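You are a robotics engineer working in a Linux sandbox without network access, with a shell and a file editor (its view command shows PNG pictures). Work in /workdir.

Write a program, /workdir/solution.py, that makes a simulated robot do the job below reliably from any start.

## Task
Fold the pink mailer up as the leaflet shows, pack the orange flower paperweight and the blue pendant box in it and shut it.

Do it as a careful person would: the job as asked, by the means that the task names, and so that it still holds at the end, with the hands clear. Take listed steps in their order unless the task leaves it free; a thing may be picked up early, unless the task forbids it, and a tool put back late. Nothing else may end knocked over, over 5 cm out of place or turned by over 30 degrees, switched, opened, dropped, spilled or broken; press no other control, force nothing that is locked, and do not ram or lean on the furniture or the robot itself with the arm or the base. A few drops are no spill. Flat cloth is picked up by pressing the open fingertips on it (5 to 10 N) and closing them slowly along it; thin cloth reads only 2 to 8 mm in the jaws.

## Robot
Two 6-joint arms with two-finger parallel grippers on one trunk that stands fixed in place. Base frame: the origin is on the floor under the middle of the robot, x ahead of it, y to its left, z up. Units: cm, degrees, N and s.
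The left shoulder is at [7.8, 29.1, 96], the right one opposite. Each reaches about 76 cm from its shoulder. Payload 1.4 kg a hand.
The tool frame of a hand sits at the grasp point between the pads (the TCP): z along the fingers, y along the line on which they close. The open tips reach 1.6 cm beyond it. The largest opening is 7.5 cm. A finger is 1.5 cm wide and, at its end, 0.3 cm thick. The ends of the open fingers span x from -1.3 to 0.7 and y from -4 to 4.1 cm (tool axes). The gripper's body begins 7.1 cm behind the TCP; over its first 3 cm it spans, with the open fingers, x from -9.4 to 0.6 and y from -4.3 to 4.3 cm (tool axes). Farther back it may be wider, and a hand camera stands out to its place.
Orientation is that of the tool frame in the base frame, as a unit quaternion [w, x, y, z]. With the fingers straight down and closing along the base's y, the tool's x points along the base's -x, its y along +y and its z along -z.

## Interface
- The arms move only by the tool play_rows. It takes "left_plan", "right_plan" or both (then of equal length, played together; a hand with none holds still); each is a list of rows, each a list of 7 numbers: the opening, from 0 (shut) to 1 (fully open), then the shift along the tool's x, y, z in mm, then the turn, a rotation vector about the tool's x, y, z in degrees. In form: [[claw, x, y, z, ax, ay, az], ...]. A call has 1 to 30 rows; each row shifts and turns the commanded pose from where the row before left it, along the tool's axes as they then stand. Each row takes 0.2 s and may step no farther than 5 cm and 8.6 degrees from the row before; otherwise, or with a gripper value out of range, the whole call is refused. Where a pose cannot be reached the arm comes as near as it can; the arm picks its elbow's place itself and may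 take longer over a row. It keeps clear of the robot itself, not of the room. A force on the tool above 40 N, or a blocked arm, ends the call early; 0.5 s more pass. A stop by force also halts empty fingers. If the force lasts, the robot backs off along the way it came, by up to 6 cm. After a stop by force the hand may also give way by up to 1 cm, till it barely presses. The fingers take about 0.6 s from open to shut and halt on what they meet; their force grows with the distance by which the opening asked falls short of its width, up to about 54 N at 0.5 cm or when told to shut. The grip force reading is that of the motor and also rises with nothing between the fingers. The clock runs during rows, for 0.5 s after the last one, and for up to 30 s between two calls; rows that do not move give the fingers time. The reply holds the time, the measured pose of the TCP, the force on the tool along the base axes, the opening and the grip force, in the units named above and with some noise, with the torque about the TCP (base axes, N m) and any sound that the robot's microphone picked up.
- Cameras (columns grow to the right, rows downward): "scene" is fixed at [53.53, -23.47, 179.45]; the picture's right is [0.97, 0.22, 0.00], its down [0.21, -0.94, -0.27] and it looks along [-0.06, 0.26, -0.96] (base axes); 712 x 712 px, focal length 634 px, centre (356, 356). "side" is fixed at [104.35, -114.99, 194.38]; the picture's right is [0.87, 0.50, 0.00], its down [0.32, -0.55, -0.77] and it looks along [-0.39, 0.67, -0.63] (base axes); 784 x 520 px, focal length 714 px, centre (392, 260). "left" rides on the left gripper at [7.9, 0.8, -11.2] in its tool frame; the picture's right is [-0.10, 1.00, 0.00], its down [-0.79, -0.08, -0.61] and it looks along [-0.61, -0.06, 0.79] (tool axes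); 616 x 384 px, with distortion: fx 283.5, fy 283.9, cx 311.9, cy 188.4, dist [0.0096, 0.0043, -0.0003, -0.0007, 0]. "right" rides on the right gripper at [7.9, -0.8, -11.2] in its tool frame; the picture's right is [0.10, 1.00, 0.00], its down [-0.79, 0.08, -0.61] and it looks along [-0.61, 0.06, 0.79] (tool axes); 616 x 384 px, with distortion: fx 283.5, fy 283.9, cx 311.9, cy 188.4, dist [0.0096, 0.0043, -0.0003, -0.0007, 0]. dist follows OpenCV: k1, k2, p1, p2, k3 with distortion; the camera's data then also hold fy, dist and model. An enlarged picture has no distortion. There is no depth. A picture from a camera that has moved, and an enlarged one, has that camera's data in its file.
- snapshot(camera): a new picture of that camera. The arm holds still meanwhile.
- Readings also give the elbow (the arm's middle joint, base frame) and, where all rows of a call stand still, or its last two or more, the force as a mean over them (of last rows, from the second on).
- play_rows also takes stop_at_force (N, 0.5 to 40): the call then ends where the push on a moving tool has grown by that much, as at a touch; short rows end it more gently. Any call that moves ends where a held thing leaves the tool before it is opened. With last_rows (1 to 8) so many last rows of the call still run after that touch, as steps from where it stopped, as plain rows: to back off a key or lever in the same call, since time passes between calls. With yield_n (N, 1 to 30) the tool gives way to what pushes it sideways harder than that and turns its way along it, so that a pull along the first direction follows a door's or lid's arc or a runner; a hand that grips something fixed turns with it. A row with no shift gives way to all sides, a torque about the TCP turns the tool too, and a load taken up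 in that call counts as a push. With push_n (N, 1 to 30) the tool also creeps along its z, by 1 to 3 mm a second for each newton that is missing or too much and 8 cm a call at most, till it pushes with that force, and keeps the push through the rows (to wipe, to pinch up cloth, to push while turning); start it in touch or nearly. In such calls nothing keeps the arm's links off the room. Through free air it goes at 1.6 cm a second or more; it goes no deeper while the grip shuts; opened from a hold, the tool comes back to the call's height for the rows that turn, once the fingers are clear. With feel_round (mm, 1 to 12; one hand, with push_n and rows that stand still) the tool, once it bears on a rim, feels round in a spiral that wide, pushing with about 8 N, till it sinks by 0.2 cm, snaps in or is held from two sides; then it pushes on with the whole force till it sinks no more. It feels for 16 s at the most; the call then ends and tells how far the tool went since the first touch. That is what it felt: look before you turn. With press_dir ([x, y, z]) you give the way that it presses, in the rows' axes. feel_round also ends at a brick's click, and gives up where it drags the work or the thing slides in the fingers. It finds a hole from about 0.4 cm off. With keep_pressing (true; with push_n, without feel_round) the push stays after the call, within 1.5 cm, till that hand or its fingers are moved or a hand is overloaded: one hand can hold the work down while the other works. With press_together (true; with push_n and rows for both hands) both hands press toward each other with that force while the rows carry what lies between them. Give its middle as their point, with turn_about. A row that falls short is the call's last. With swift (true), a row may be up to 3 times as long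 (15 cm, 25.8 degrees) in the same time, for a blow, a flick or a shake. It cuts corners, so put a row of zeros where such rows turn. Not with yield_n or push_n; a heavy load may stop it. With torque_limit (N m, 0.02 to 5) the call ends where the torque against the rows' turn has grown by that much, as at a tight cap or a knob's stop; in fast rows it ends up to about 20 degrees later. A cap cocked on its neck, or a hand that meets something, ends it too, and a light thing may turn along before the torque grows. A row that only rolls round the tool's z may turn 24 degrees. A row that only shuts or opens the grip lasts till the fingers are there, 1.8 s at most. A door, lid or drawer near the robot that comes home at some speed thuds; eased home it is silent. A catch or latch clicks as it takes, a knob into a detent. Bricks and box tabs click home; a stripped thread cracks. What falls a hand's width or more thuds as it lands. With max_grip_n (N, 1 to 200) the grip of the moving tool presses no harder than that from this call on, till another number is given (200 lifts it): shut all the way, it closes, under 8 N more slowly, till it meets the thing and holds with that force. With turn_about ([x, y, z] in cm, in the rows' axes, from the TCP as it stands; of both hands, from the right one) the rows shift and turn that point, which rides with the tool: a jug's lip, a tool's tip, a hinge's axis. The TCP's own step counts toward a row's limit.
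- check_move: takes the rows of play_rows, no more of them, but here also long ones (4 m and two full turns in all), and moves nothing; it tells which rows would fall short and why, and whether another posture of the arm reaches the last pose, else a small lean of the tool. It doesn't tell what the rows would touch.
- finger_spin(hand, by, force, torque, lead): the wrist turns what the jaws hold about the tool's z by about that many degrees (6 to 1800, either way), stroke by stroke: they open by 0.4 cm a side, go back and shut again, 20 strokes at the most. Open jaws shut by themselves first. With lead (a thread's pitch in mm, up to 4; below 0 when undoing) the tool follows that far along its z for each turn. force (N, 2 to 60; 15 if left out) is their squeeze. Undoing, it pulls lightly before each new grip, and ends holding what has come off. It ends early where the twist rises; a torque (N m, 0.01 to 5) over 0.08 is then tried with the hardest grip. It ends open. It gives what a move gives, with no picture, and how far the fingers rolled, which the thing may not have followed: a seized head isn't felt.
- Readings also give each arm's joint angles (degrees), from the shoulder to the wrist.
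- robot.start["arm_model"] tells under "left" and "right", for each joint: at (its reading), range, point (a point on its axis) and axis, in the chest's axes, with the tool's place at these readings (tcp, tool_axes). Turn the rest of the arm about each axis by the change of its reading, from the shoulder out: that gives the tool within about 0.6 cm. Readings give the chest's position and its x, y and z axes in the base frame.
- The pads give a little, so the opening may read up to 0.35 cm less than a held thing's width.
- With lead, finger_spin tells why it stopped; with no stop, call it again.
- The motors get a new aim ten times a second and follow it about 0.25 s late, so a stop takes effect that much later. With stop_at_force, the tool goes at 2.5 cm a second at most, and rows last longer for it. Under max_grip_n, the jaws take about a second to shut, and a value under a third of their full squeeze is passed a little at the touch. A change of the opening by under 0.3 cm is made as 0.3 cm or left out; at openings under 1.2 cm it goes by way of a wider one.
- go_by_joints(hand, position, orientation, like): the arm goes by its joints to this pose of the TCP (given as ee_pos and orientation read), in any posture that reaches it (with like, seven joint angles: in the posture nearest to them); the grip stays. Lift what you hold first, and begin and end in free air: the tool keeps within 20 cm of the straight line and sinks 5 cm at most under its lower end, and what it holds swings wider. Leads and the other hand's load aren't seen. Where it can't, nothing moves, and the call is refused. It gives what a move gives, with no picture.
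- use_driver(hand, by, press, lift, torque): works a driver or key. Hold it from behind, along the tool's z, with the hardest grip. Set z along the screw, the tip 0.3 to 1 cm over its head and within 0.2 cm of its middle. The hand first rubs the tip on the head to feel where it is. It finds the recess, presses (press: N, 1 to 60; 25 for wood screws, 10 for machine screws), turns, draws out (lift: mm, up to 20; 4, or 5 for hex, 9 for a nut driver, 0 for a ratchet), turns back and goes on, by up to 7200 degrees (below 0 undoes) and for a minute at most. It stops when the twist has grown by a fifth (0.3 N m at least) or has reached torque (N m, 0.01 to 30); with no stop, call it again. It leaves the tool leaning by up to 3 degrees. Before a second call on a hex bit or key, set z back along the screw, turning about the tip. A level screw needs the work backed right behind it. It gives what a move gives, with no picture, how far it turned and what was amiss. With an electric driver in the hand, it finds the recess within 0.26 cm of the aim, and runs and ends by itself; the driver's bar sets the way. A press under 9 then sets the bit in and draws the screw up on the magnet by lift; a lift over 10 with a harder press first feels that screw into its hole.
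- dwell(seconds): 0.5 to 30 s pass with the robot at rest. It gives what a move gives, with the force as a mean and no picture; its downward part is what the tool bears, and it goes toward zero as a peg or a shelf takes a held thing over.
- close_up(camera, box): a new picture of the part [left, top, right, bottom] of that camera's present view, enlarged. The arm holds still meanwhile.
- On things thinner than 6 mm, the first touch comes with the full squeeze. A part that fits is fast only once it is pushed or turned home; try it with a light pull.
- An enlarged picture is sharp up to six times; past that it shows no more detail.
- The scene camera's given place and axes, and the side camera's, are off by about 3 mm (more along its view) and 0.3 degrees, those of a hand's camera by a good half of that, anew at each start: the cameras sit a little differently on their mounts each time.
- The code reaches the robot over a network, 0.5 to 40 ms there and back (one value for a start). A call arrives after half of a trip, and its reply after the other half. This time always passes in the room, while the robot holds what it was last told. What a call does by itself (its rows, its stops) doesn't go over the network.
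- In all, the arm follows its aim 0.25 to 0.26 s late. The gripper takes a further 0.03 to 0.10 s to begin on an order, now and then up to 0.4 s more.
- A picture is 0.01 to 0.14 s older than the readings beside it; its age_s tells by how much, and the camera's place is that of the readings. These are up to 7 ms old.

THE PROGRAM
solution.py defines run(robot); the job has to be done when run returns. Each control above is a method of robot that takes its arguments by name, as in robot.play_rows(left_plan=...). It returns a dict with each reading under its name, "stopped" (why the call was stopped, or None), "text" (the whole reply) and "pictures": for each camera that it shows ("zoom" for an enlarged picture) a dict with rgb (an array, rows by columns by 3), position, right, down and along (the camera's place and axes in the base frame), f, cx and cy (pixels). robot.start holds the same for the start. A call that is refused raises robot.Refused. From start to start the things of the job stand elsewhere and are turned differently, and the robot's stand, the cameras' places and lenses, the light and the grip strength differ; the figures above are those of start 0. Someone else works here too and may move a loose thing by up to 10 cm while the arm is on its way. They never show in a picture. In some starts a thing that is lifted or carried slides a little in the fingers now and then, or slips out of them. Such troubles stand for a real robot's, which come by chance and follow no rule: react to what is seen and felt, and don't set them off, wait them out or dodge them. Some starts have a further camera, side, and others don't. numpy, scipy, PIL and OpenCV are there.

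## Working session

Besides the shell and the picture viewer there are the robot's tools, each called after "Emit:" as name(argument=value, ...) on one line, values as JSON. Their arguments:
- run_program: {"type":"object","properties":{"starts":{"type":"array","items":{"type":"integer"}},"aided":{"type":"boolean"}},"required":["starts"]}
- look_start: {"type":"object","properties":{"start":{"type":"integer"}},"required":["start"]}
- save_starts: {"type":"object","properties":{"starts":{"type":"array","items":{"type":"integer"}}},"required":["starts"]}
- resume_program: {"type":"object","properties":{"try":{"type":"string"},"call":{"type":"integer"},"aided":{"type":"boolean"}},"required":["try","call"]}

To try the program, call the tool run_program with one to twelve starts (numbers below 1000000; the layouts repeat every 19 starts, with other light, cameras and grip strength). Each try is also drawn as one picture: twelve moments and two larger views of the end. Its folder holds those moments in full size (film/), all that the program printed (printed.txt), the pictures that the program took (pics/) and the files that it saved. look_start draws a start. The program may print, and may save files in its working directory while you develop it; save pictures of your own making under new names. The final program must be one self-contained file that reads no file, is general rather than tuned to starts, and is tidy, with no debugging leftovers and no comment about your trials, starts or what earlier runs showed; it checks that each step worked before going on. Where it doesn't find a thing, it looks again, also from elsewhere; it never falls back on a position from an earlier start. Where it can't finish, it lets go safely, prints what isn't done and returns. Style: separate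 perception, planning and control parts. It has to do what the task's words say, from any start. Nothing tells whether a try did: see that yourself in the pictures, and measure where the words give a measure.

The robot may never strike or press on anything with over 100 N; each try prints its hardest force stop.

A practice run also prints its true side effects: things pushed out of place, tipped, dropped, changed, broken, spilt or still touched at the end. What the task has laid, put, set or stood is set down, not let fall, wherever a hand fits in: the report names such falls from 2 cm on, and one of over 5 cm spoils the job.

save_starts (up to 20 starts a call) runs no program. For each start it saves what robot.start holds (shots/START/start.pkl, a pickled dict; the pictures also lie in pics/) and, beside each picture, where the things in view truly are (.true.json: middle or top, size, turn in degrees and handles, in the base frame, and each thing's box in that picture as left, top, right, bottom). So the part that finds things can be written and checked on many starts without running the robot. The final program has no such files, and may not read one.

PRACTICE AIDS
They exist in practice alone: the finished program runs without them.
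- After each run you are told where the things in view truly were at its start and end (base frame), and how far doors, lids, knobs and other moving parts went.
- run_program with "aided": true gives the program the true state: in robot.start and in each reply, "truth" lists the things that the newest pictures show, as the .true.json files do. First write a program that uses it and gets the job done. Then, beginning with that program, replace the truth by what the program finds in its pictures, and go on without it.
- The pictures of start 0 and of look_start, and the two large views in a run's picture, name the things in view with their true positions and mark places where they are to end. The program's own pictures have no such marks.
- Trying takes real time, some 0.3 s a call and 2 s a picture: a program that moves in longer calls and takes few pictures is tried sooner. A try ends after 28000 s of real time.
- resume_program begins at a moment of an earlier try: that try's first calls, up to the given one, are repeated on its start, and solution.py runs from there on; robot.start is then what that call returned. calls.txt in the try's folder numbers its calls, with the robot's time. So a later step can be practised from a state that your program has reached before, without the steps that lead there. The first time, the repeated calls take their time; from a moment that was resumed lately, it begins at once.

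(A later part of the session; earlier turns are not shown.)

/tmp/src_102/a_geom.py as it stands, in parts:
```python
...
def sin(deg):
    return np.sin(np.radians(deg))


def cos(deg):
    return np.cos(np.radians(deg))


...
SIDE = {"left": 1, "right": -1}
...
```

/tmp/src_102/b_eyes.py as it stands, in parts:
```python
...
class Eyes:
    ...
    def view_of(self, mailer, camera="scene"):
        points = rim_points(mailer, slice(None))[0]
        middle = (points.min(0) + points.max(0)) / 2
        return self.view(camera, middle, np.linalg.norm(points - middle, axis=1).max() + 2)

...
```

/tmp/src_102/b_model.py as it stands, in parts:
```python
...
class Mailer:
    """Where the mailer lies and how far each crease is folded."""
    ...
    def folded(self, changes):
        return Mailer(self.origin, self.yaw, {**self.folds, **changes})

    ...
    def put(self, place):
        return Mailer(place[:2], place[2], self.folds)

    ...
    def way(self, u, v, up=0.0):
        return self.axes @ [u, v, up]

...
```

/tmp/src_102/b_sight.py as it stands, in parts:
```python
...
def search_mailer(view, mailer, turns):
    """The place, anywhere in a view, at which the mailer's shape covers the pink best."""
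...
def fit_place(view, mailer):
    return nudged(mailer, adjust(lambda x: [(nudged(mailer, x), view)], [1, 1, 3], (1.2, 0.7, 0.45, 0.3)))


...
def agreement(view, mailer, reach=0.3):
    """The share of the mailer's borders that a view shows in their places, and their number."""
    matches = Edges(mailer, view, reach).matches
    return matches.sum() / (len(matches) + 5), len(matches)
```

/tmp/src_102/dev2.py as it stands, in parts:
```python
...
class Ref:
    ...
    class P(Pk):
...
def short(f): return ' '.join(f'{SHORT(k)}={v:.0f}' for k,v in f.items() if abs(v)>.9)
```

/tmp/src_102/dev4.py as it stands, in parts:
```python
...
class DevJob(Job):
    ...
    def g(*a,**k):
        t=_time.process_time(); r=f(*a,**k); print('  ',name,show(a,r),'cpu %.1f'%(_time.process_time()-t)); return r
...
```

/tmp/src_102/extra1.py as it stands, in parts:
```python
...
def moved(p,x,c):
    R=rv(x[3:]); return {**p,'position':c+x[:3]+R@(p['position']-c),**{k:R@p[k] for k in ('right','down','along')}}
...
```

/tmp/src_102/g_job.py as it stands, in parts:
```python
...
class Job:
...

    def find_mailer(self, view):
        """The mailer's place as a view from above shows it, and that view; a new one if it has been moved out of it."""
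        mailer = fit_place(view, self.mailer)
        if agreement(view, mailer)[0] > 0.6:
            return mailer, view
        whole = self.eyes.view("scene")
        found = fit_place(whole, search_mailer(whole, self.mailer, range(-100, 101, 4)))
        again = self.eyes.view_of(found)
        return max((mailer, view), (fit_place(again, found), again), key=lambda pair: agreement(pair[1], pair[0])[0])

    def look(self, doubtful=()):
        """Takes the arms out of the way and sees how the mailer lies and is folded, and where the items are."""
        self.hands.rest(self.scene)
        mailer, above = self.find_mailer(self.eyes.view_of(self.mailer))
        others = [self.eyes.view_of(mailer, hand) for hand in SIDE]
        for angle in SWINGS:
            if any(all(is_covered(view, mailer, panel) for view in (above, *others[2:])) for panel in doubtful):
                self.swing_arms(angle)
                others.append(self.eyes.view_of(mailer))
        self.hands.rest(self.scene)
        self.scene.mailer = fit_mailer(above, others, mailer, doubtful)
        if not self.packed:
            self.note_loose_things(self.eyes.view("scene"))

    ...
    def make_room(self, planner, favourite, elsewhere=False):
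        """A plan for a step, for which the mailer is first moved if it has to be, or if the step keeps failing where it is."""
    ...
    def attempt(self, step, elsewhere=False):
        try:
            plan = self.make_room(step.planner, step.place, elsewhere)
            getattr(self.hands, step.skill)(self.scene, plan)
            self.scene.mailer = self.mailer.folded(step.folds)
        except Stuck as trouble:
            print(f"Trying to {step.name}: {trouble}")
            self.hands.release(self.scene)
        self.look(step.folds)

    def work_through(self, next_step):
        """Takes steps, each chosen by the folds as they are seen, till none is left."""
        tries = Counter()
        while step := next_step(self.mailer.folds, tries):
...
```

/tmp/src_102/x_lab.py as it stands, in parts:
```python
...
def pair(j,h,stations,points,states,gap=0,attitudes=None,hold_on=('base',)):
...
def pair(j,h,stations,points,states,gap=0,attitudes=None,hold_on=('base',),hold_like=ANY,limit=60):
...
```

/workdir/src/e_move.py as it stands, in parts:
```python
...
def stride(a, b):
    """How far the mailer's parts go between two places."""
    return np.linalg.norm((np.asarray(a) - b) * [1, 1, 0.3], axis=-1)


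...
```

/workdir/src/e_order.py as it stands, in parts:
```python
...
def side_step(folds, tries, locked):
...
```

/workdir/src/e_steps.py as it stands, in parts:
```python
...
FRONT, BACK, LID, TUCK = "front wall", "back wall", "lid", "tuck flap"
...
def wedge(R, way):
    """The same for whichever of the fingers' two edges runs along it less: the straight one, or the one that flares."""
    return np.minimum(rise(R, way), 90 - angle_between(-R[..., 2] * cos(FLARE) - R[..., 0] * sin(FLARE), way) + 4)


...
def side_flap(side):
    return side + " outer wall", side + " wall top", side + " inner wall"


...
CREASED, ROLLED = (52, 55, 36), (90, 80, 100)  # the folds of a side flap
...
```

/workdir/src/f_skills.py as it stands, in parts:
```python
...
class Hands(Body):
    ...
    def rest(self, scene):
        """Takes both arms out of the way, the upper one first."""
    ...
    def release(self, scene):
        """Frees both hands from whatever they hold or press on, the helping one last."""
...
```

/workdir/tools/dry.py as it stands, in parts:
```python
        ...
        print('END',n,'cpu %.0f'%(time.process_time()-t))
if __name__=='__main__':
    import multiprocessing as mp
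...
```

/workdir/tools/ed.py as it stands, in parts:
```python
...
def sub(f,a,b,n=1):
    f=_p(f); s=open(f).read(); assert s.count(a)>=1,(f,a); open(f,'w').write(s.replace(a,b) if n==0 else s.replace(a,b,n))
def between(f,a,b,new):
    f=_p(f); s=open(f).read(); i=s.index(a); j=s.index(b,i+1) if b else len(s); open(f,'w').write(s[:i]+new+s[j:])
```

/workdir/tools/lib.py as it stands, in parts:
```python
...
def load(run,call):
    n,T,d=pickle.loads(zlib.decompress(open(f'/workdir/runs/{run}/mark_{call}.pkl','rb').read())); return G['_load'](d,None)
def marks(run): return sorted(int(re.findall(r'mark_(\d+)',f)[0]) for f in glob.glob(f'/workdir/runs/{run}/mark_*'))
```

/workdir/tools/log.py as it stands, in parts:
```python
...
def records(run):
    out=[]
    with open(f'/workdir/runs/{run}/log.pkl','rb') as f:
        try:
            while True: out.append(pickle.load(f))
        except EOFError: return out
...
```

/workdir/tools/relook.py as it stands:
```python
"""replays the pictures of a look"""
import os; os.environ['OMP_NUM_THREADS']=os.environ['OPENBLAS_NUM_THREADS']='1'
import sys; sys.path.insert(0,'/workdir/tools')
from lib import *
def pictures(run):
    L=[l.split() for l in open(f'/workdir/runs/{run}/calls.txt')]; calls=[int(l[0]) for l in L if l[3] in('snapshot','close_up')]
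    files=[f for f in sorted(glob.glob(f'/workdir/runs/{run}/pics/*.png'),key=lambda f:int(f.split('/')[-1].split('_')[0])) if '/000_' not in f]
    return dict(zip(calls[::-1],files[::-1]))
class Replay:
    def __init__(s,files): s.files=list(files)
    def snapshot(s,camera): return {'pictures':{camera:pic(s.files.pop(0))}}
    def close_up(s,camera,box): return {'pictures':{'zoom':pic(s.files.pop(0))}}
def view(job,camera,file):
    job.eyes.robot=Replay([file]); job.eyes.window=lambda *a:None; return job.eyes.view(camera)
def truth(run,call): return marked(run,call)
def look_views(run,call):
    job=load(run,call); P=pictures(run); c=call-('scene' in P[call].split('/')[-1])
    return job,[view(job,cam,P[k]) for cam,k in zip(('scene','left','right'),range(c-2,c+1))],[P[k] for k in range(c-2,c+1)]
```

View /workdir/pics/m.png

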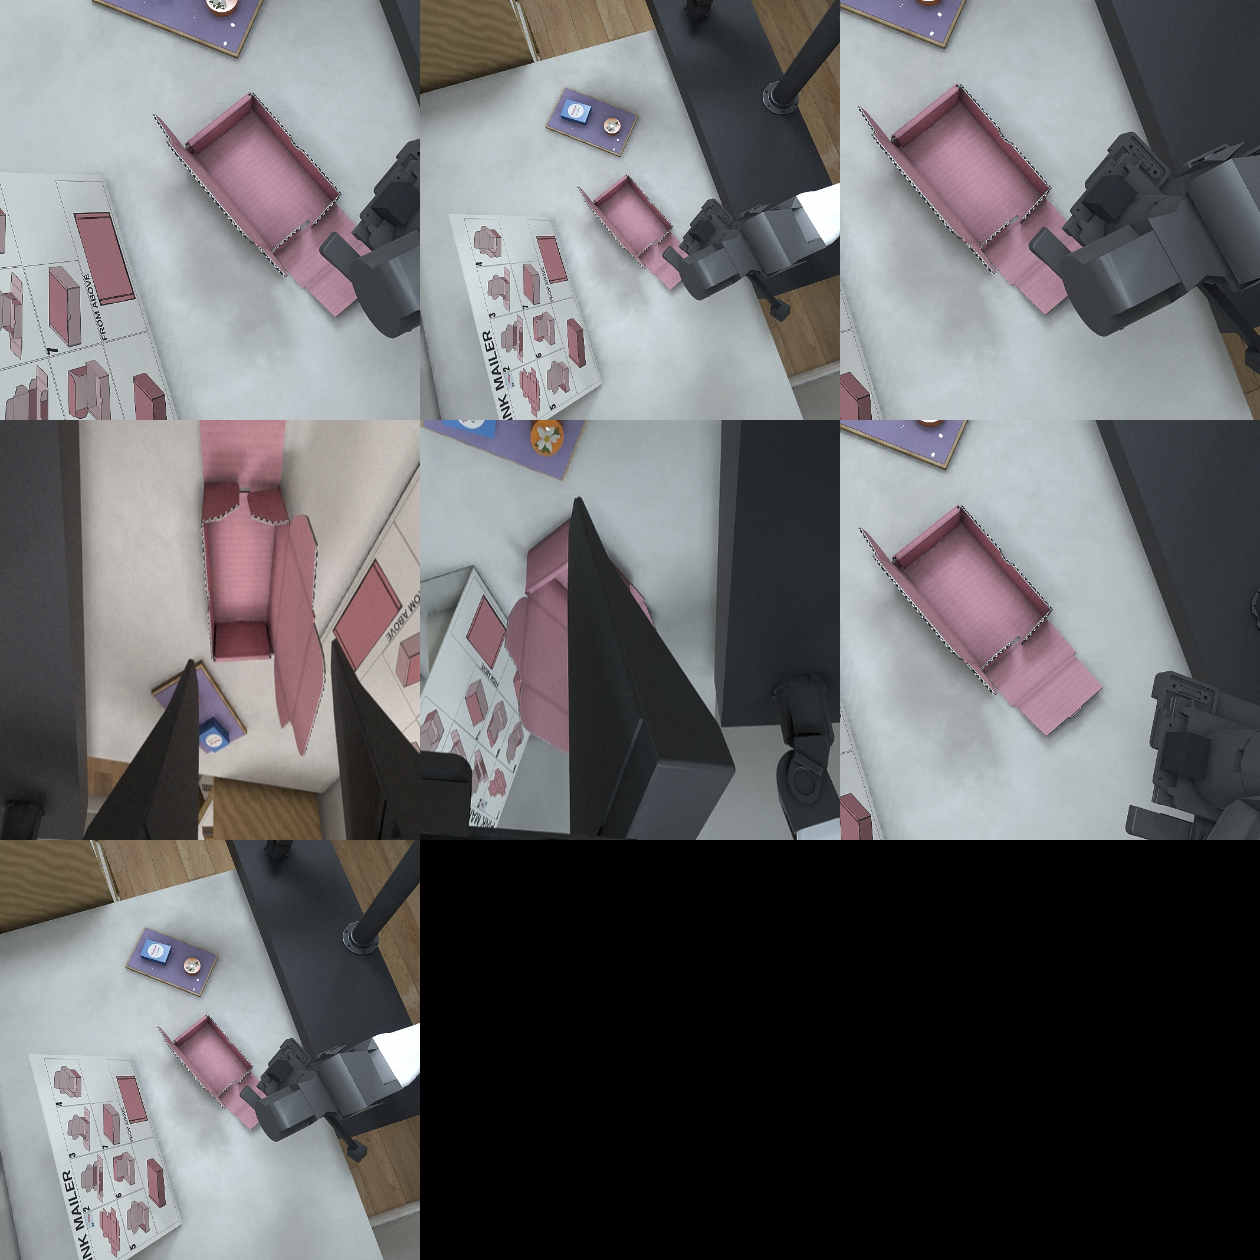

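```bash
cd /workdir && ./py 500 <<'EOF'
from ed import *
between('g_job','    def find_mailer(self, view):','        others = [self.eyes.view_of(mailer, hand)','''    def find_mailer(self, view, other_folds=()):
        """The mailer, folded as thought or else in another way, as a view from above shows it; and that view, or a new one if it has moved."""
        shapes = [self.mailer, self.mailer.folded(dict(other_folds))][:1 + bool(other_folds)]
        likeness = lambda pair: agreement(pair[1], pair[0])[0]
        best = max(((fit_place(view, shape), view) for shape in shapes), key=likeness)
        if likeness(best) > 0.6:
            return best
        whole = self.eyes.view("scene")
        found = [fit_place(whole, search_mailer(whole, shape, range(-100, 101, 4))) for shape in shapes]
        views = [self.eyes.view_of(mailer) for mailer in found]
        return max(best, *((fit_place(again, mailer), again) for mailer, again in zip(found, views)), key=likeness)

    def look(self, doubtful=()):
        """Takes the arms out of the way and sees how the mailer lies and is folded, and where the items are.

        doubtful gives the panels that have been worked on, with the folds that they have if not those thought.
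        """
        self.hands.rest(self.scene)
        mailer, above = self.find_mailer(self.eyes.view_of(self.mailer), doubtful)
''')
sub('g_job','''        try:
            plan = self.make_room(step.planner, step.place, elsewhere)
            getattr(self.hands, step.skill)(self.scene, plan)
            self.scene.mailer = self.mailer.folded(step.folds)
        except Stuck as trouble:
            print(f"Trying to {step.name}: {trouble}")
            self.hands.release(self.scene)
        self.look(step.folds)''','''        try:
            plan = self.make_room(step.planner, step.place, elsewhere)
            getattr(self.hands, step.skill)(self.scene, plan)
        except Stuck as trouble:
            print(f"Trying to {step.name}: {trouble}")
            self.hands.release(self.scene)
            self.look(step.folds)
        else:
            before = {panel: self.mailer.folds[panel] for panel in step.folds}
            self.scene.mailer = self.mailer.folded(step.folds)
            self.look(before)''')
EOF
sed -n 120,150p src/g_job.py; ./py 500 <<'EOF'
from relook import *
run='103_start81'; P=pictures(run)
job=load(run,486); g,d=job.guess; t=truth(run,486)
V={k:view(job,'scene',P[k]) for k in (476,477,478,483)}
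after=g.folded({BACK:90,**dict(zip(side_flap('right'),ROLLED))})
for nm,sh in (('before',g),('after',after),('mid',g.folded(dict(zip(side_flap('right'),CREASED)))),('midK',after.folded(dict(zip(side_flap('right'),CREASED))))):
    a=fit_place(V[476],sh); f=fit_place(V[477],search_mailer(V[477],sh,range(-100,101,4))); b=fit_place(V[478],f)
    print(nm,a.place,agreement(V[476],a),f.place,b.place,agreement(V[478],b))
print(t.place,agreement(V[478],t))
EOF
```

```text
        for view in self.views_from_above():
            self.scene.mailer = fit_place(view, search_mailer(view, self.mailer, range(-180, 180, 4)))
            self.note_furniture(view)
            self.note_loose_things(view)
            if self.scene.table and self.board and len(self.items) == len(SEATS) and agreement(view, self.mailer, 0.5)[0] > 0.4:
                return
        if not self.scene.table:
            leaflet = next(filter(None, (find_leaflet(aside, self.mailer) for aside in self.views_from_aside())), None)
            if not leaflet:
                raise Stuck("the table and the leaflet aren't to be seen")
            self.scene.things["leaflet"] = leaflet
            self.note_furniture(view)

    def calibrate(self):
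        """Looks at the flat blank with each hand's camera in several postures, and learns where the hands truly are."""
        for _ in range(3):
            self.hands.rest(self.scene)
            self.scene.mailer = self.find_mailer(self.eyes.view_of(self.mailer))[0]
            shots = [("scene", self.eyes.as_given("scene", self.mailer.at(0, 6), 27))]
            for hand in SIDE:
                for pose in plan_tour(self.scene, hand):
                    with suppress(Stuck):
                        self.hands.travel(self.scene, hand, pose)
                        self.hands.wait(0.5)
                        shots.append((hand, self.eyes.as_given(hand)))
                self.hands.rest(self.scene)
            if self.eyes.in_place(self.mailer) and np.median(self.eyes.calibrate(self.mailer, shots)) > 0.6:
                self.scene.misreadings = {hand: arm.misreading for hand, arm in self.hands.arms.items()}
                return
        raise Stuck("the hands' cameras don't agree on where the mailer lies")

before [ 39.81  16.55 -72.56] (np.float64(0.08062354577812288), 355) [  30.39   27.06 -149.33] [  30.43   26.94 -149.29] (np.float64(0.13035434199999293), 295)
after [ 38.08  15.64 -67.54] (np.float64(0.5024560154383544), 214) [ 38.09  15.58 -67.58] [ 38.08  15.64 -67.53] (np.float64(0.5059647984090189), 214)
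mid [ 39.11  19.21 -69.37] (np.float64(0.09953783967821081), 330) [  28.29   26.71 -135.02] [  28.67   26.91 -136.15] (np.float64(0.07353305435080655), 271)
midK [ 38.29  18.92 -67.89] (np.float64(0.1371753358930188), 263) [ 36.88  18.28 -67.04] [ 36.86  18.34 -66.96] (np.float64(0.2558200614692192), 238)
[ 37.8  15.5 -68. ] (np.float64(0.6219103331490454), 197)
```

```bash
cd /workdir && ls runs | awk -F_ '{print $1}' | sort -u | tail -14 | tr '\n' ' '; cat > tools/shapes.py <<'EOF'
"""tests the search over shapes on looks whose true folds were neither the before nor the after ones"""
from relook import *
def cases(run):
    M=marks(run); out=[]
    for a,c in zip(M,M[1:]):
        job=load(run,c)
        if not hasattr(job,'guess') or not job.guess[1]: continue
        g,d=job.guess; before=load(run,a).mailer; t=truth(run,c)
        after={k:g.folds[k] for k in d}
        if all(abs(after[k]-before.folds[k])<1e-6 for k in d):
            f=[None,None,front_wall_step,back_wall_step,ear_step,lambda a,b:side_step(a,b,set()),None,wing_step,lid_step][job.at]
            s=f and f(before.folds,Counter())
            if not s or set(s.folds)!=set(d): continue
            after=s.folds
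        big=[k for k in d if k in(BACK,LID,FRONT) or 'outer' in k]
        if big and min(max(abs(t.folds[k]-x[k]) for k in big) for x in(after,before.folds))>10 or (run,c)==('103_start81',486): out.append((run,c,before,after))
    return out
def one(case):
    run,c,before,after=case; job=load(run,c); P=pictures(run); t=truth(run,c)
    f=P[c] if 'scene' in P[c] else None
    if f is None:
        ks=[k for k in P if k<=c and k>c-12 and 'scene' in P[k].split('/')[-1]]
        f=P[max(ks)] if ks else [P[k] for k in sorted(P) if k<=c][-3]
    V=view(job,'scene',f); before=before.put(t.place+[2.5,-2,7]); R=[]; t0=time.time()
    for share in (0,1,.5,.25,.75):
        sh=before.folded({k:before.folds[k]+share*(v-before.folds[k]) for k,v in after.items()})
        m=fit_place(V,search_mailer(V,sh,range(-100,101,4))); R.append((agreement(V,m)[0],stride(m.place,t.place)))
    return f"{run} {c} {f[-9:]} {short({k:t.folds[k]+1e-9 for k in after})} | "+' '.join('%.2f/%.1f'%r for r in R)+' => '+' '.join('%.1f'%max(R[:n])[1] for n in(2,3,5))+' %.0fs'%(time.time()-t0)
if __name__=='__main__':
    import multiprocessing as mp
    C=[c for r in sys.argv[1:] for c in cases(r)]; print(len(C))
    with mp.Pool(2) as p: print('\n'.join(p.map(one,C,1)))
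EOF
timeout 570 python3 tools/shapes.py $(ls runs | grep -E '^(103|101|100|097|094)_' | while read r; do ls runs/$r/mark_* >/dev/null 2>&1 && echo $r; done) 2>&1 | tail -60
```

```text
088 089 090 091 092 093 094 095 096 097 100 101 102 103 36
094_start49 216 scene.png BW=32 RBE=32 | 0.50/0.5 0.59/0.4 0.56/0.4 0.52/0.5 0.81/0.4 => 0.4 0.4 0.4 1s
094_start52 456 scene.png BW=43 ROW=38 RWT=63 RIW=35 | 0.38/0.8 0.19/3.8 0.34/0.8 0.43/0.8 0.17/4.0 => 0.8 0.8 0.8 1s
094_start53 134 scene.png FW=41 | 0.32/0.3 0.28/0.3 0.33/0.3 0.34/0.3 0.32/0.3 => 0.3 0.3 0.3 1s
094_start53 706 scene.png BW=51 ROW=65 RWT=50 RIW=61 | 0.32/0.3 0.25/0.4 0.27/0.4 0.36/0.3 0.24/0.3 => 0.3 0.3 0.3 1s
094_start55 187 scene.png BW=23 RBE=33 | 0.57/0.3 0.60/0.3 0.85/0.3 0.62/0.4 0.65/0.3 => 0.3 0.3 0.3 1s
094_start56 182 scene.png FW=33 | 0.91/0.7 0.83/0.7 0.84/0.7 0.91/0.7 0.82/0.7 => 0.7 0.7 0.7 1s
097_start63 405 scene.png BW=44 ROW=78 RWT=67 RIW=38 | 0.52/0.8 0.13/19.9 0.47/1.0 0.44/0.9 0.19/3.2 => 0.8 0.8 0.8 1s
097_start63 442 scene.png BW=45 ROW=83 RWT=68 RIW=39 | 0.83/0.8 0.11/18.7 0.20/3.5 0.33/1.7 0.16/4.1 => 0.8 0.8 0.8 1s
097_start63 787 _zoom.png L=23 TF=79 | 0.29/2.6 0.86/0.9 0.77/0.9 0.39/0.8 0.89/0.9 => 0.9 0.9 0.9 1s
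097_start65 208 scene.png FW=67 | 0.70/0.7 0.70/0.7 0.79/0.7 0.77/0.7 0.81/0.7 => 0.7 0.7 0.7 1s
097_start65 592 scene.png BW=47 ROW=67 RWT=34 RIW=73 | 0.33/0.6 0.05/17.0 0.34/1.1 0.62/0.6 0.40/0.6 => 0.6 1.1 0.6 1s
097_start65 649 scene.png BW=49 ROW=68 RWT=36 RIW=73 | 0.75/0.6 0.06/16.9 0.41/0.7 0.36/0.8 0.11/6.3 => 0.6 0.6 0.6 1s
097_start65 718 scene.png BW=49 ROW=64 RWT=35 RIW=73 | 0.69/0.6 0.06/15.7 0.36/0.7 0.29/0.5 0.37/0.7 => 0.6 0.6 0.6 1s
097_start65 773 scene.png BW=49 ROW=66 RWT=36 RIW=73 | 0.72/0.6 0.06/16.6 0.37/0.6 0.32/0.7 0.39/0.6 => 0.6 0.6 0.6 1s
097_start65 892 scene.png BW=48 ROW=67 RWT=36 RIW=73 | 0.79/0.5 0.07/16.5 0.39/0.5 0.35/0.7 0.09/34.8 => 0.5 0.5 0.5 1s
097_start67 179 scene.png FW=57 | 0.77/1.0 0.64/1.0 0.86/1.0 0.81/1.0 0.77/1.0 => 1.0 1.0 1.0 1s
097_start69 230 scene.png BW=30 RBE=31 | 0.52/0.5 0.61/0.5 0.64/0.5 0.59/0.5 0.81/0.4 => 0.5 0.5 0.4 1s
097_start72 197 scene.png BW=33 LBE=31 | 0.39/0.3 0.53/0.3 0.36/1.3 0.43/0.3 0.81/0.3 => 0.3 0.3 0.3 1s
097_start74 184 scene.png BW=32 RBE=30 | 0.41/0.5 0.59/0.2 0.48/0.6 0.54/0.2 0.85/0.1 => 0.2 0.2 0.1 1s
097_start74 470 scene.png BW=44 ROW=64 RWT=46 RIW=63 | 0.37/0.2 0.08/32.3 0.45/0.4 0.38/0.1 0.12/14.3 => 0.2 0.4 0.4 1s
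097_start74 507 scene.png BW=44 ROW=85 RWT=52 RIW=64 | 0.78/0.1 0.10/31.8 0.39/0.5 0.47/0.1 0.11/31.1 => 0.1 0.1 0.1 1s
097_start74 579 scene.png BW=46 ROW=64 RWT=46 RIW=64 | 0.63/0.2 0.10/33.5 0.46/0.2 0.32/1.0 0.07/11.3 => 0.2 0.2 0.2 1s
097_start74 635 scene.png BW=47 ROW=68 RWT=45 RIW=64 | 0.77/0.2 0.08/35.6 0.15/4.0 0.47/0.2 0.11/12.5 => 0.2 0.2 0.2 1s
097_start74 705 scene.png BW=47 ROW=64 RWT=47 RIW=65 | 0.63/0.2 0.11/35.2 0.16/3.4 0.28/1.1 0.11/12.8 => 0.2 0.2 0.2 1s
097_start74 760 scene.png BW=48 ROW=67 RWT=45 RIW=65 | 0.70/0.2 0.08/35.0 0.19/3.2 0.45/0.2 0.11/11.4 => 0.2 0.2 0.2 1s
097_start75 149 scene.png FW=40 | 0.77/0.5 0.83/0.5 0.84/0.5 0.89/0.5 0.82/0.5 => 0.5 0.5 0.5 1s
103_start60 96 scene.png FW=28 | 0.80/0.2 0.83/0.2 0.82/0.2 0.81/0.2 0.82/0.2 => 0.2 0.2 0.2 1s
103_start77 179 scene.png FW=66 | 0.70/0.9 0.73/0.9 0.78/0.9 0.77/0.9 0.80/0.9 => 0.9 0.9 0.9 1s
103_start79 95 scene.png FW=28 | 0.80/0.2 0.83/0.1 0.81/0.1 0.81/0.2 0.82/0.1 => 0.1 0.1 0.1 1s
103_start79 479 scene.png BW=48 ROW=32 RIW=-8 | 0.52/0.1 0.46/0.5 0.39/0.5 0.72/0.3 0.43/0.5 => 0.1 0.1 0.3 1s
103_start79 569 scene.png BW=51 ROW=66 RWT=41 RIW=70 | 0.59/0.1 0.09/21.9 0.43/0.3 0.38/0.2 0.40/0.2 => 0.1 0.1 0.1 1s
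103_start79 651 scene.png BW=51 ROW=65 RWT=41 RIW=70 | 0.68/0.0 0.12/28.5 0.40/0.4 0.46/0.4 0.42/0.3 => 0.0 0.0 0.0 1s
103_start79 716 scene.png BW=51 ROW=62 RWT=41 RIW=70 | 0.82/0.1 0.09/23.0 0.41/0.1 0.41/0.3 0.44/0.2 => 0.1 0.1 0.1 1s
103_start81 486 scene.png BW=82 ROW=90 RWT=80 RIW=99 | 0.12/28.0 0.45/0.3 0.20/3.6 0.08/13.5 0.28/1.9 => 0.3 0.3 0.3 1s
103_start84 88 scene.png FW=29 | 0.80/0.6 0.84/0.6 0.82/0.6 0.81/0.6 0.83/0.6 => 0.6 0.6 0.6 1s
103_start84 224 scene.png BW=32 RBE=31 | 0.57/0.7 0.63/0.7 0.59/0.7 0.54/0.7 0.86/0.7 => 0.7 0.7 0.7 1s
```

```bash
cd /workdir; python3 tools/brief.py 103_start77 | head -14; python3 tools/brief.py 103_start76 | head -12; grep -n -i "trying" runs/102_start84/printed.txt
```

```text
=> 38.4,5.9,-64  ERR [-0.74, 0.34, -0.02] #58
lift front wall @58 [l1] => 38.1,6.0,-64 FW=13 ERR [-0.79, 0.3, -0.35] #73
front wall @73 [r22] => 40.1,7.1,-58  ERR [-0.81, 0.36, 0.2] #122
front wall @122 [r12] => 40.3,7.0,-58 FW=66 ERR [-0.78, 0.39, 0.3] #179
front wall @179 mv [ 38 12 -78] (shift0.9) => 38.7,11.4,-78  ERR [-0.73, 0.35, 0.11] #192
[r12] => 38.8,11.4,-78 FW=88 RFE=-15 LFE=-15 ERR [-0.8, 0.37, 0.25] #241
raise the edge of a back ear @241 [l26] => 38.6,11.5,-78 LBE=14 ERR [-0.75, 0.31, 0.46] #256
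back wall @256 [l27] => 38.6,11.2,-79 LBE=30 BW=34 ERR [-0.77, 0.23, -0.21] #287
back wall @287 [l11] => 38.5,11.0,-80 BW=46 ERR [-0.78, 0.32, -0.03] #310
lift left inner wall @310 [l3] => 38.6,10.5,-80 LIW=21 ERR [-0.72, 0.33, 0.36] #325
lift right inner wall @325 [r4] => 38.7,10.4,-80 RIW=22 ERR [-0.78, 0.24, 0.04] #340
left front ear @340 [l11] => 38.8,10.4,-80 LFE=30 ERR [-0.78, 0.29, 0.01] #369
left front ear @369 [l10] => 38.9,10.5,-80 LFE=94 ERR [-0.71, 0.22, 0.36] #398
right front ear @398 [r5] => 38.7,10.6,-80 RFE=90 #430
=> 39.1,13.8,-58 #58
lift front wall @58 [l0] => 39.0,13.6,-58 FW=13 #73
front wall @73 [r18] => 40.6,14.8,-53 FW=19 #130
front wall @130 [r7] => 40.7,14.8,-53 FW=95 RFE=-41 LFE=-41 #189
raise the edge of a back ear @189 mv [ 38 12 -78] (shift0.1) => 37.7,11.7,-78 #201
[l34] => 37.7,11.8,-78 LBE=18 #216
back wall @216 [l34] => 37.2,11.6,-80 LBE=30 BW=38 #247
lift left inner wall @247 [l5] => 37.2,11.2,-79 LIW=22 #262
lift right inner wall @262 [l3] => 37.0,12.2,-80 RIW=19 #277
left front ear @277 [l12] => 36.7,12.1,-79 FW=86 LFE=89 #312
right front ear @312 mv [ 45 20 -82] (shift0.1) => 44.5,19.4,-82 #326
[r6] => 44.5,19.4,-83 RFE=96 #360
```

```bash
cd /workdir && python3 tools/log.py 103_start77 74 180 r | grep -v "^[0-9]* *$" | grep -E "\|" | cut -c1-200
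```

```text
76 enter>trim |R 31.8,-22.3,27.9 lag -0.1,-0.3,0.2 ld 0,0,0 f 1,3,1 g 7.50/0 || 0.6,0.6,0 t0 FW=13
78 take_hold>enter |R 31.8,-22.3,27.9 lag -0.1,-0.3,0.2 ld 0,0,0 f 2,2,2 g 7.50/0 || 0.6,0.6,0 t0 
80 enter>trim |R 31.8,-22.3,27.9 lag -0.1,-0.3,0.2 ld 0,0,0 f 0,2,2 g 7.50/0 || 0.7,0.6,0 t0 
82 sweep>take_hold |R 31.8,-22.3,27.9 lag -0.1,-0.3,0.2 ld 0,0,0 f 1,2,1 g 7.50/0 || 0.7,0.6,0 t0 
85 sweep>trim |R 2.6,-12.7,2.8 lag 0.1,0.2,0.2 ld 0,0,0 f -0,4,-4 g 0.00/42 || 0.7,0.6,0 t0 
87 sweep>slide_in |R 2.7,-10.5,0.6 lag 0.0,1.1,0.4 ld 0,0,0 f -5,13,-12 g 0.00/42 || 0.7,0.6,0 t0 
89 slide_in>work |R 2.7,-10.3,0.6 lag -0.0,0.9,0.3 ld 0,1,1 f -3,9,-1 g 0.00/42 || 0.7,0.6,0 t0 
91 slide_in>work |R 2.8,-10.3,0.6 lag -0.1,0.9,0.3 ld -0,2,2 f -3,9,3 g 0.00/42 || 0.7,0.6,0 t0 
93 slide_in>work |R 2.8,-10.2,0.7 lag -0.1,0.8,0.3 ld -0,3,3 f -3,10,2 g 0.00/42 || 0.8,0.7,0 t0 
95 slide_in>work |R 2.8,-10.2,0.7 lag -0.1,0.8,0.3 ld -0,4,3 f -3,11,2 g 0.00/42 || 0.8,0.7,0 t0 
97 slide_in>work |R 2.8,-10.1,0.7 lag -0.1,0.7,0.2 ld -0,5,4 f -4,11,3 g 0.00/42 || 0.8,0.7,0 t0 
99 push_along>work |R 2.8,-10.2,0.9 lag -0.1,1.2,0.7 ld 0,1,3 f -3,6,5 g 0.00/42 || 0.8,0.7,0 t0 FW=16
101 push_along>work |R 2.9,-10.1,1.0 lag -0.2,1.2,0.7 ld -0,2,3 f -3,7,5 g 0.00/42 || 0.8,0.7,0 t0 
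103 push_along>work |R 2.9,-10.0,1.0 lag -0.2,1.1,0.6 ld -1,3,4 f -3,9,4 g 0.00/42 || 0.8,0.7,0 t0 
105 push_along>work |R 2.9,-10.0,1.0 lag -0.2,1.1,0.6 ld -1,3,4 f -4,9,5 g 0.00/42 || 0.8,0.7,0 t0 
107 push_along>work |R 2.9,-10.0,1.0 lag -0.2,1.1,0.6 ld -1,3,4 f -4,9,4 g 0.00/42 || 0.8,0.7,0 t0 
109 push_along>work |R 2.9,-10.0,1.0 lag -0.2,1.1,0.6 ld -1,3,4 f -4,10,4 g 0.00/42 || 0.8,0.7,0 t0 
111 sweep>wait |R 2.9,-10.0,1.1 lag -0.2,1.0,0.6 ld -1,3,4 f -4,10,3 g 0.00/43 || 0.8,0.7,0 t0 
113 sweep>work |R 5.0,-9.9,6.7 lag 0.0,-0.2,-0.1 ld 0,0,0 f 3,-5,2 g 0.00/42 || 0.4,2.9,6 t0 FW=14
115 sweep>let_go |R 5.1,-10.2,6.6 lag -0.1,0.1,0.1 ld 0,0,0 f 3,-5,2 g 0.00/42 || 0.5,2.9,6 t0 
125 enter>trim |R 28.8,-28.5,28.3 lag 0.0,0.2,-0.2 ld 0,0,0 f 1,0,3 g 7.50/0 || 0.7,0.5,-0 t0 
127 take_hold>enter |R 28.8,-28.5,28.3 lag 0.0,0.2,-0.2 ld 0,0,0 f 1,-0,3 g 7.50/0 || 0.7,0.5,-0 t0 
129 enter>trim |R 28.8,-28.5,28.3 lag 0.0,0.2,-0.2 ld 0,0,0 f 0,1,2 g 7.50/0 || 0.9,0.5,-0 t0 
131 sweep>take_hold |R 28.8,-28.5,28.3 lag 0.0,0.2,-0.3 ld 0,0,0 f 1,-0,2 g 7.50/0 || 0.9,0.6,-0 t0 
134 sweep>trim |R 2.5,-12.8,2.6 lag 0.2,0.3,0.2 ld 0,0,0 f -0,1,3 g 0.00/41 || 0.9,0.6,-0 t0 
136 sweep>slide_in |R 2.6,-10.1,0.4 lag 0.1,0.7,0.4 ld 0,0,0 f -0,6,-5 g 0.00/41 || 0.9,0.6,-0 t0 FW=12
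138 slide_in>work |R 2.6,-10.1,0.4 lag 0.1,0.7,0.4 ld 0,1,1 f 0,6,0 g 0.00/41 || 0.9,0.6,-0 t0 
140 slide_in>work |R 2.7,-10.0,0.5 lag 0.0,0.6,0.3 ld 0,2,2 f -0,6,3 g 0.00/42 || 0.9,0.6,-0 t0 
142 slide_in>work |R 2.7,-10.0,0.5 lag 0.0,0.6,0.3 ld 0,2,3 f -2,7,4 g 0.00/41 || 0.9,0.6,-0 t0 FW=14
144 slide_in>work |R 2.7,-9.9,0.8 lag 0.0,0.5,0.0 ld 0,3,4 f -3,8,5 g 0.00/42 || 0.9,0.6,-0 t0 FW=16
146 slide_in>work |R 2.7,-9.9,0.8 lag 0.0,0.5,-0.0 ld 0,3,4 f -3,10,3 g 0.00/41 || 0.9,0.6,-0 t0 
148 push_along>work |R 2.5,-9.8,1.3 lag 0.2,0.9,0.4 ld 0,1,3 f -1,0,4 g 0.00/41 || 0.9,0.6,-0 t0 FW=22
150 push_along>work |R 2.7,-9.7,1.5 lag 0.0,1.1,0.6 ld -0,3,2 f -2,7,5 g 0.00/41 || 0.9,0.6,-0 t0 FW=24
152 push_along>work |R 2.8,-9.4,1.9 lag -0.1,1.0,0.4 ld -1,4,3 f -2,9,4 g 0.00/41 || 0.9,0.6,-0 t0 FW=28
154 push_along>work |R 2.8,-9.2,2.4 lag -0.1,0.8,0.1 ld -1,4,4 f -2,12,4 g 0.00/41 || 0.9,0.6,-0 t0 FW=34
156 push_along>work |R 2.8,-9.1,2.4 lag -0.1,1.4,0.5 ld -1,5,3 f -3,14,3 g 0.00/41 || 0.9,0.6,-0 t0 
158 push_along>work |R 2.8,-9.1,2.4 lag -0.1,1.4,0.5 ld -1,5,3 f -2,14,2 g 0.00/41 || 0.9,0.6,-0 t0 
160 push_along>work |R 2.8,-9.1,2.4 lag -0.1,1.4,0.5 ld -1,5,3 f -2,15,1 g 0.00/42 || 0.9,0.6,-0 t0 
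162 push_along>work |R 2.8,-9.1,2.4 lag -0.1,1.4,0.5 ld -1,5,3 f -3,16,2 g 0.00/41 || 0.9,0.6,-0 t0 
164 push_along>work |R 2.8,-9.1,2.4 lag -0.1,1.4,0.5 ld -1,5,3 f -3,16,0 g 0.00/41 || 0.9,0.6,-0 t0 
166 push_along>work |R 2.8,-9.1,2.4 lag -0.1,1.3,0.4 ld -1,5,3 f -3,15,1 g 0.00/42 || 0.9,0.6,-0 t0 FW=35
168 sweep>wait |R 2.5,-6.9,3.9 lag 0.2,-0.8,-1.1 ld -1,5,3 f -1,5,4 g 0.00/41 || 0.9,0.6,-0 t0 FW=66
170 sweep>work |R 4.4,-9.1,7.3 lag -0.1,-0.1,0.2 ld 0,0,0 f 1,-6,3 g 0.00/42 || 0.9,0.6,-0 t0 
172 sweep>let_go |R 4.3,-9.3,7.2 lag -0.0,0.1,0.3 ld 0,0,0 f 0,-5,3 g 0.00/42 || 0.9,0.6,-0 t0 
```

```bash
cd /workdir && cat > tools/sweeps.py <<'EOF'
"""front wall sweeps: attitude and progress"""
from lib import *
from log import records
F=lambda v,d=1:','.join(f'{x:.{d}f}' for x in v)
def sweeps(run):
    out=[];cur=None
    for r in records(run):
        if 'sweep' in r['chain'] and ('slide_in' in r['chain'] or 'push_along' in r['chain']):
            if cur is None: cur=[]; out.append(cur)
            cur.append(r)
        elif 'sweep' not in r['chain']: cur=None
    return out
def show(run,detail=False):
    for S in sweeps(run):
        m=Mailer(S[0]['place'][:2],S[0]['place'][2]); h=[h for h in SIDE if S[0]['arms'][h]['agap']==0 and h+'_plan' in S[0]['kw']][0]
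        A=[r['arms'][h] for r in S]; tips=np.array([(a['tip']-m.origin)@m.axes for a in A])
        if not(abs(tips[0,0])<4 and tips[0,1]<-7): continue
        ang=np.degrees(np.arctan2(tips[:,2]-.15,-tips[:,1]-5.15))%360; rad=np.hypot(tips[:,2]-.15,tips[:,1]+5.15)
        k=[i for i,r in enumerate(S) if 'push_along' in r['chain']]; k0=k[0] if k else len(S)-1
        R=m.axes.T@A[k0]['R']
        print(run,S[0]['n'],h[0],S[0]['place'].round(),'z',F(-R[:,2],2),'x',F(R[:,0],2),'wedge %.0f'%wedge(A[k0]['R'],m.way(0,-1)),'slides',k0,'r0 %.2f'%rad[k0-1],'| ang',F(ang[k0-1:][:9],0),'end %.0f'%ang[-1],'n',len(k))
        if detail: print('     r',F(rad[k0-1:][:9],1),' fv',F([(-a['force']@m.axes)[1] for a in A[k0-1:][:9]],0),' fz',F([-a['force'][2] for a in A[k0-1:][:9]],0))
if __name__=='__main__':
    for run in sys.argv[1:]: show(run,os.environ.get('D'))
EOF
python3 tools/sweeps.py $(ls runs | grep -E '^(103|097)_')
```

```text
097_start57 82 r [ 40.  14. -58.] z 0.42,-0.54,0.73 x 0.90,0.13,-0.42 wedge 33 slides 1 r0 4.61 | ang 7,25,39,35,36,65,95,116,130 end 143 n 14
097_start58 82 r [ 37.   6. -64.] z 0.39,-0.54,0.75 x 0.73,-0.31,-0.61 wedge 22 slides 6 r0 4.82 | ang 6,10,11,13,13,13,13 end 13 n 6
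097_start58 111 r [ 39.   7. -60.] z 0.32,-0.64,0.70 x 0.75,-0.27,-0.60 wedge 29 slides 0 r0 6.90 | ang 3 end 3 n 0
097_start58 139 r [ 40.   6. -74.] z 0.41,-0.54,0.73 x 0.90,0.14,-0.40 wedge 33 slides 6 r0 4.72 | ang 7,14,17,22,25,29,32,39,67 end 156 n 17
097_start59 80 r [ 33.  17. -15.] z 0.18,-0.60,0.78 x -0.98,-0.06,0.18 wedge 34 slides 4 r0 4.70 | ang 6,21,33,44,63,67,72,85,100 end 143 n 16
097_start61 117 r [ 39.  20. -92.] z 0.45,-0.43,0.78 x 0.89,0.12,-0.45 wedge 25 slides 6 r0 4.82 | ang 7,18,24,33,46,65,87,110,131 end 147 n 17
097_start63 82 l [  40.   16. -102.] z -0.32,-0.51,0.80 x 0.94,-0.08,0.33 wedge 28 slides 6 r0 4.75 | ang 8,15,27,38,44,70,89,107,119 end 149 n 16
097_start65 91 r [ 38.  10. -69.] z 0.47,-0.46,0.76 x 0.70,-0.33,-0.63 wedge 17 slides 6 r0 5.08 | ang 8,12,15,17,17,17,17 end 17 n 6
097_start65 120 r [ 40.  11. -66.] z 0.46,-0.57,0.68 x 0.87,0.14,-0.48 wedge 35 slides 6 r0 5.01 | ang 9,11,11,12,12,12,12 end 12 n 6
097_start65 159 r [ 38.   9. -63.] z 0.34,-0.59,0.73 x 0.76,-0.29,-0.58 wedge 25 slides 6 r0 4.91 | ang 10,12,13,16,20,24,27,30,34 end 35 n 11
097_start65 192 r [ 39.  10. -59.] z 0.48,-0.50,0.72 x 0.88,0.27,-0.40 wedge 30 slides 1 r0 4.66 | ang 8,25,27,27,28,29,30,30 end 30 n 7
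097_start65 227 r [ 38.  12. -78.] z 0.38,-0.42,0.82 x -0.85,-0.51,0.13 wedge 10 slides 2 r0 4.74 | ang 42,74,95,99,100,109,120,130,134 end 154 n 13
097_start67 155 r [ 28.   7. -48.] z 0.44,-0.31,0.84 x -0.90,-0.06,0.44 wedge 18 slides 5 r0 4.72 | ang 7,25,34,41,59,84,81,84,85 end 155 n 11
097_start67 188 r [ 28.   7. -48.] z 0.51,-0.38,0.77 x -0.85,-0.13,0.51 wedge 19 slides 1 r0 4.85 | ang 19,64,81,88,93,99,108,117,123 end 144 n 22
097_start69 102 r [ 29.  12. -48.] z 0.49,-0.39,0.78 x -0.87,-0.11,0.48 wedge 20 slides 6 r0 5.18 | ang 10,22,22,23,26,27,28,28 end 28 n 7
097_start69 142 r [ 31.  10. -46.] z 0.45,-0.42,0.78 x -0.88,-0.10,0.46 wedge 22 slides 6 r0 5.08 | ang 7,16,31,32,35,62,93,114,129 end 150 n 15
097_start72 82 r [ 31.  14. -18.] z 0.00,-0.62,0.78 x -0.86,0.39,0.32 wedge 39 slides 6 r0 4.66 | ang 11,17,21,36,54,65,76,87,107 end 150 n 17
097_start74 82 r [38. 11. -7.] z 0.02,-0.62,0.79 x -1.00,0.00,0.03 wedge 36 slides 6 r0 4.93 | ang 9,14,21,29,60,91,116,128,129 end 140 n 13
097_start75 127 r [ 43.  16. -79.] z 0.17,-0.62,0.76 x 0.98,0.07,-0.17 wedge 39 slides 3 r0 4.69 | ang 6,26,31,34,50,51,54,64,73 end 159 n 11
097_start75 157 r [ 43.  16. -79.] z 0.26,-0.66,0.70 x 0.96,0.09,-0.27 wedge 42 slides 1 r0 4.32 | ang 11,48,65,51,55,69,107,138,162 end 162 n 8
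097_start75 192 r [ 39.  13. -78.] z 0.48,-0.61,0.63 x 0.65,-0.24,-0.72 wedge 28 slides 1 r0 4.38 | ang 13,46,65,75,83,90,101,112,122 end 155 n 17
103_start60 110 r [ 42.  18. -62.] z 0.17,-0.57,0.81 x 0.98,0.05,-0.17 wedge 34 slides 1 r0 4.22 | ang 10,35,45,54,70,77,89,104,116 end 149 n 19
103_start76 87 r [ 39.  14. -58.] z 0.41,-0.50,0.76 x 0.91,0.11,-0.41 wedge 30 slides 6 r0 4.63 | ang 8,12,13,20,31,33,34,34,34 end 35 n 10
103_start76 144 r [ 41.  15. -53.] z 0.33,-0.68,0.65 x 0.93,0.14,-0.33 wedge 43 slides 1 r0 4.49 | ang 7,22,26,30,52,78,98,112,124 end 152 n 16
103_start77 87 r [ 37.   6. -64.] z 0.39,-0.53,0.75 x 0.73,-0.31,-0.61 wedge 22 slides 6 r0 4.98 | ang 7,9,9,10,10,10,10 end 10 n 6
103_start77 136 r [ 39.   7. -58.] z 0.19,-0.59,0.78 x -0.98,-0.07,0.18 wedge 33 slides 6 r0 4.77 | ang 8,14,17,22,29,30,30,30,30 end 30 n 10
103_start77 204 r [ 38.  12. -78.] z 0.46,-0.36,0.82 x 0.89,0.09,-0.46 wedge 21 slides 2 r0 4.54 | ang 42,76,96,105,111,122,126,129,131 end 138 n 11
103_start79 109 r [ 42.  18. -63.] z 0.46,-0.51,0.73 x 0.87,0.14,-0.46 wedge 31 slides 1 r0 4.34 | ang 12,39,46,54,70,75,79,88,102 end 148 n 18
103_start81 124 l [  33.   18. -128.] z -0.33,-0.52,0.79 x 0.76,0.35,0.55 wedge 31 slides 6 r0 5.29 | ang 5,15,20,26,55,88,105,119,129 end 142 n 14
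103_start83 144 r [ 42.  18. -67.] z 0.46,-0.56,0.68 x 0.87,0.16,-0.46 wedge 34 slides 1 r0 4.52 | ang 9,22,29,33,35,37,37,41,73 end 143 n 17
103_start84 112 r [ 37.  11. -70.] z 0.47,-0.47,0.75 x 0.69,-0.33,-0.64 wedge 18 slides 1 r0 4.65 | ang 9,32,35,44,64,80,88,98,111 end 146 n 18
```

```bash
cd /workdir && ./py 200 <<'EOF'
from sweeps import *
for run in ['103_start76','103_start77','103_start83','103_start60','103_start81','097_start69','097_start65']:
  for S in sweeps(run):
    m=Mailer(S[0]['place'][:2],S[0]['place'][2]); h=[h for h in SIDE if S[0]['arms'][h]['agap']==0 and h+'_plan' in S[0]['kw']][0]
    A=[r['arms'][h] for r in S]; tips=np.array([(a['tip']-m.origin)@m.axes for a in A])
    if not(abs(tips[0,0])<4 and tips[0,1]<-7): continue
    out=[]
    for r,a,t in zip(S,A,tips):
        if 'push_along' not in r['chain']: continue
        ang=np.degrees(np.arctan2(t[2]-.15,-t[1]-5.15))%360; rad=np.hypot(t[2]-.15,t[1]+5.15)
        T=m.way(0,sin(ang),cos(ang)); Rr=m.way(0,cos(ang),-sin(ang)); f=-a['force']
        if ang<100: out.append('%.0f%s r%.1f w%.0f %.0f/%.0f'%(ang,'[%.0f]'%r['true'][1][FRONT] if r['true'] else '',rad,wedge(a['R'],m.way(0,-1)),f@T,f@Rr))
    print(run[-2:],S[0]['n'],' | '.join(out))
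EOF
```

```text
76 87 12[18] r4.7 w30 4/6 | 13[20] r4.7 w30 6/6 | 20[25] r4.6 w29 8/8 | 31[35] r4.6 w25 5/16 | 33[36] r4.6 w23 7/17 | 34[37] r4.6 w23 7/18 | 34[37] r4.6 w23 8/18 | 34[37] r4.6 w23 8/19 | 35[37] r4.6 w23 8/17 | 35[37] r4.6 w23 7/17
76 144 22[31] r4.2 w43 5/2 | 26[34] r4.1 w42 -1/1 | 30[37] r4.0 w42 7/5 | 52[53] r3.9 w44 7/-1 | 78[78] r3.8 w40 7/-3 | 98[101] r3.7 w36 11/1
77 87 9[16] r5.1 w22 5/5 | 9[16] r5.0 w22 6/6 | 10[16] r5.0 w22 6/8 | 10[16] r5.0 w22 6/8 | 10[16] r5.0 w22 6/8 | 10[17] r5.0 w22 6/9
77 136 14[22] r4.8 w33 4/-1 | 17[24] r4.7 w33 7/5 | 22[28] r4.6 w33 7/7 | 29[34] r4.6 w34 9/9 | 30[34] r4.6 w33 9/11 | 30[34] r4.6 w33 9/11 | 30[34] r4.5 w33 8/13 | 30[35] r4.5 w33 9/13 | 30[35] r4.5 w33 8/14 | 30[35] r4.5 w33 9/13
77 204 76[80] r4.4 w21 6/4 | 96[101] r4.0 w19 8/2
83 144 22[31] r4.2 w34 7/4 | 29[36] r4.2 w26 4/9 | 33[38] r4.2 w25 5/10 | 35[40] r4.2 w25 7/13 | 37[41] r4.1 w25 7/14 | 37[41] r4.1 w25 7/15 | 41[44] r4.1 w26 8/14 | 73[70] r4.1 w29 11/3
60 110 35[45] r3.7 w34 5/0 | 45[55] r3.6 w25 6/3 | 54[60] r3.7 w25 7/5 | 70[71] r3.7 w25 11/3 | 77[76] r3.6 w24 13/4 | 89[88] r3.7 w24 13/2
81 124 15[23] r4.9 w31 2/7 | 20[27] r4.8 w32 4/13 | 26[34] r4.7 w32 6/11 | 55[59] r4.2 w31 6/-1 | 88[87] r4.1 w20 6/3
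69 102 22 r5.1 w20 3/1 | 22 r5.1 w17 7/7 | 23 r5.0 w17 7/9 | 26 r5.0 w17 6/9 | 27 r5.0 w17 6/11 | 28 r5.0 w17 7/11 | 28 r5.0 w17 7/11
69 142 16 r4.9 w22 4/-3 | 31 r4.7 w23 7/7 | 32 r4.6 w22 7/8 | 35 r4.6 w22 6/6 | 62 r4.4 w24 8/-1 | 93 r4.3 w25 11/2
65 91 12 r5.2 w17 6/5 | 15 r5.2 w18 6/8 | 17 r5.1 w18 6/9 | 17 r5.1 w18 6/8 | 17 r5.1 w18 6/7 | 17 r5.1 w18 5/9
65 120 11 r4.8 w35 -2/4 | 11 r4.8 w34 -1/12 | 12 r4.8 w35 4/12 | 12 r4.8 w35 3/13 | 12 r4.8 w35 3/11 | 12 r4.8 w35 5/11
65 159 12 r4.9 w25 5/4 | 13 r4.9 w25 7/9 | 16 r4.8 w26 6/10 | 20 r4.8 w25 8/9 | 24 r4.8 w22 7/10 | 27 r4.8 w19 5/16 | 30 r4.8 w17 5/17 | 34 r4.8 w15 6/19 | 35 r4.8 w14 7/18 | 35 r4.8 w14 6/18 | 35 r4.8 w14 6/17
65 192 25 r4.4 w30 7/3 | 27 r4.6 w17 4/11 | 27 r4.6 w16 3/15 | 28 r4.6 w16 7/11 | 29 r4.5 w16 7/11 | 30 r4.5 w16 7/12 | 30 r4.5 w16 7/10
65 227 74 r4.3 w10 3/-4 | 95 r4.2 w12 7/2 | 99 r2.8 w9 8/2 | 100 r2.8 w9 6/-2
```

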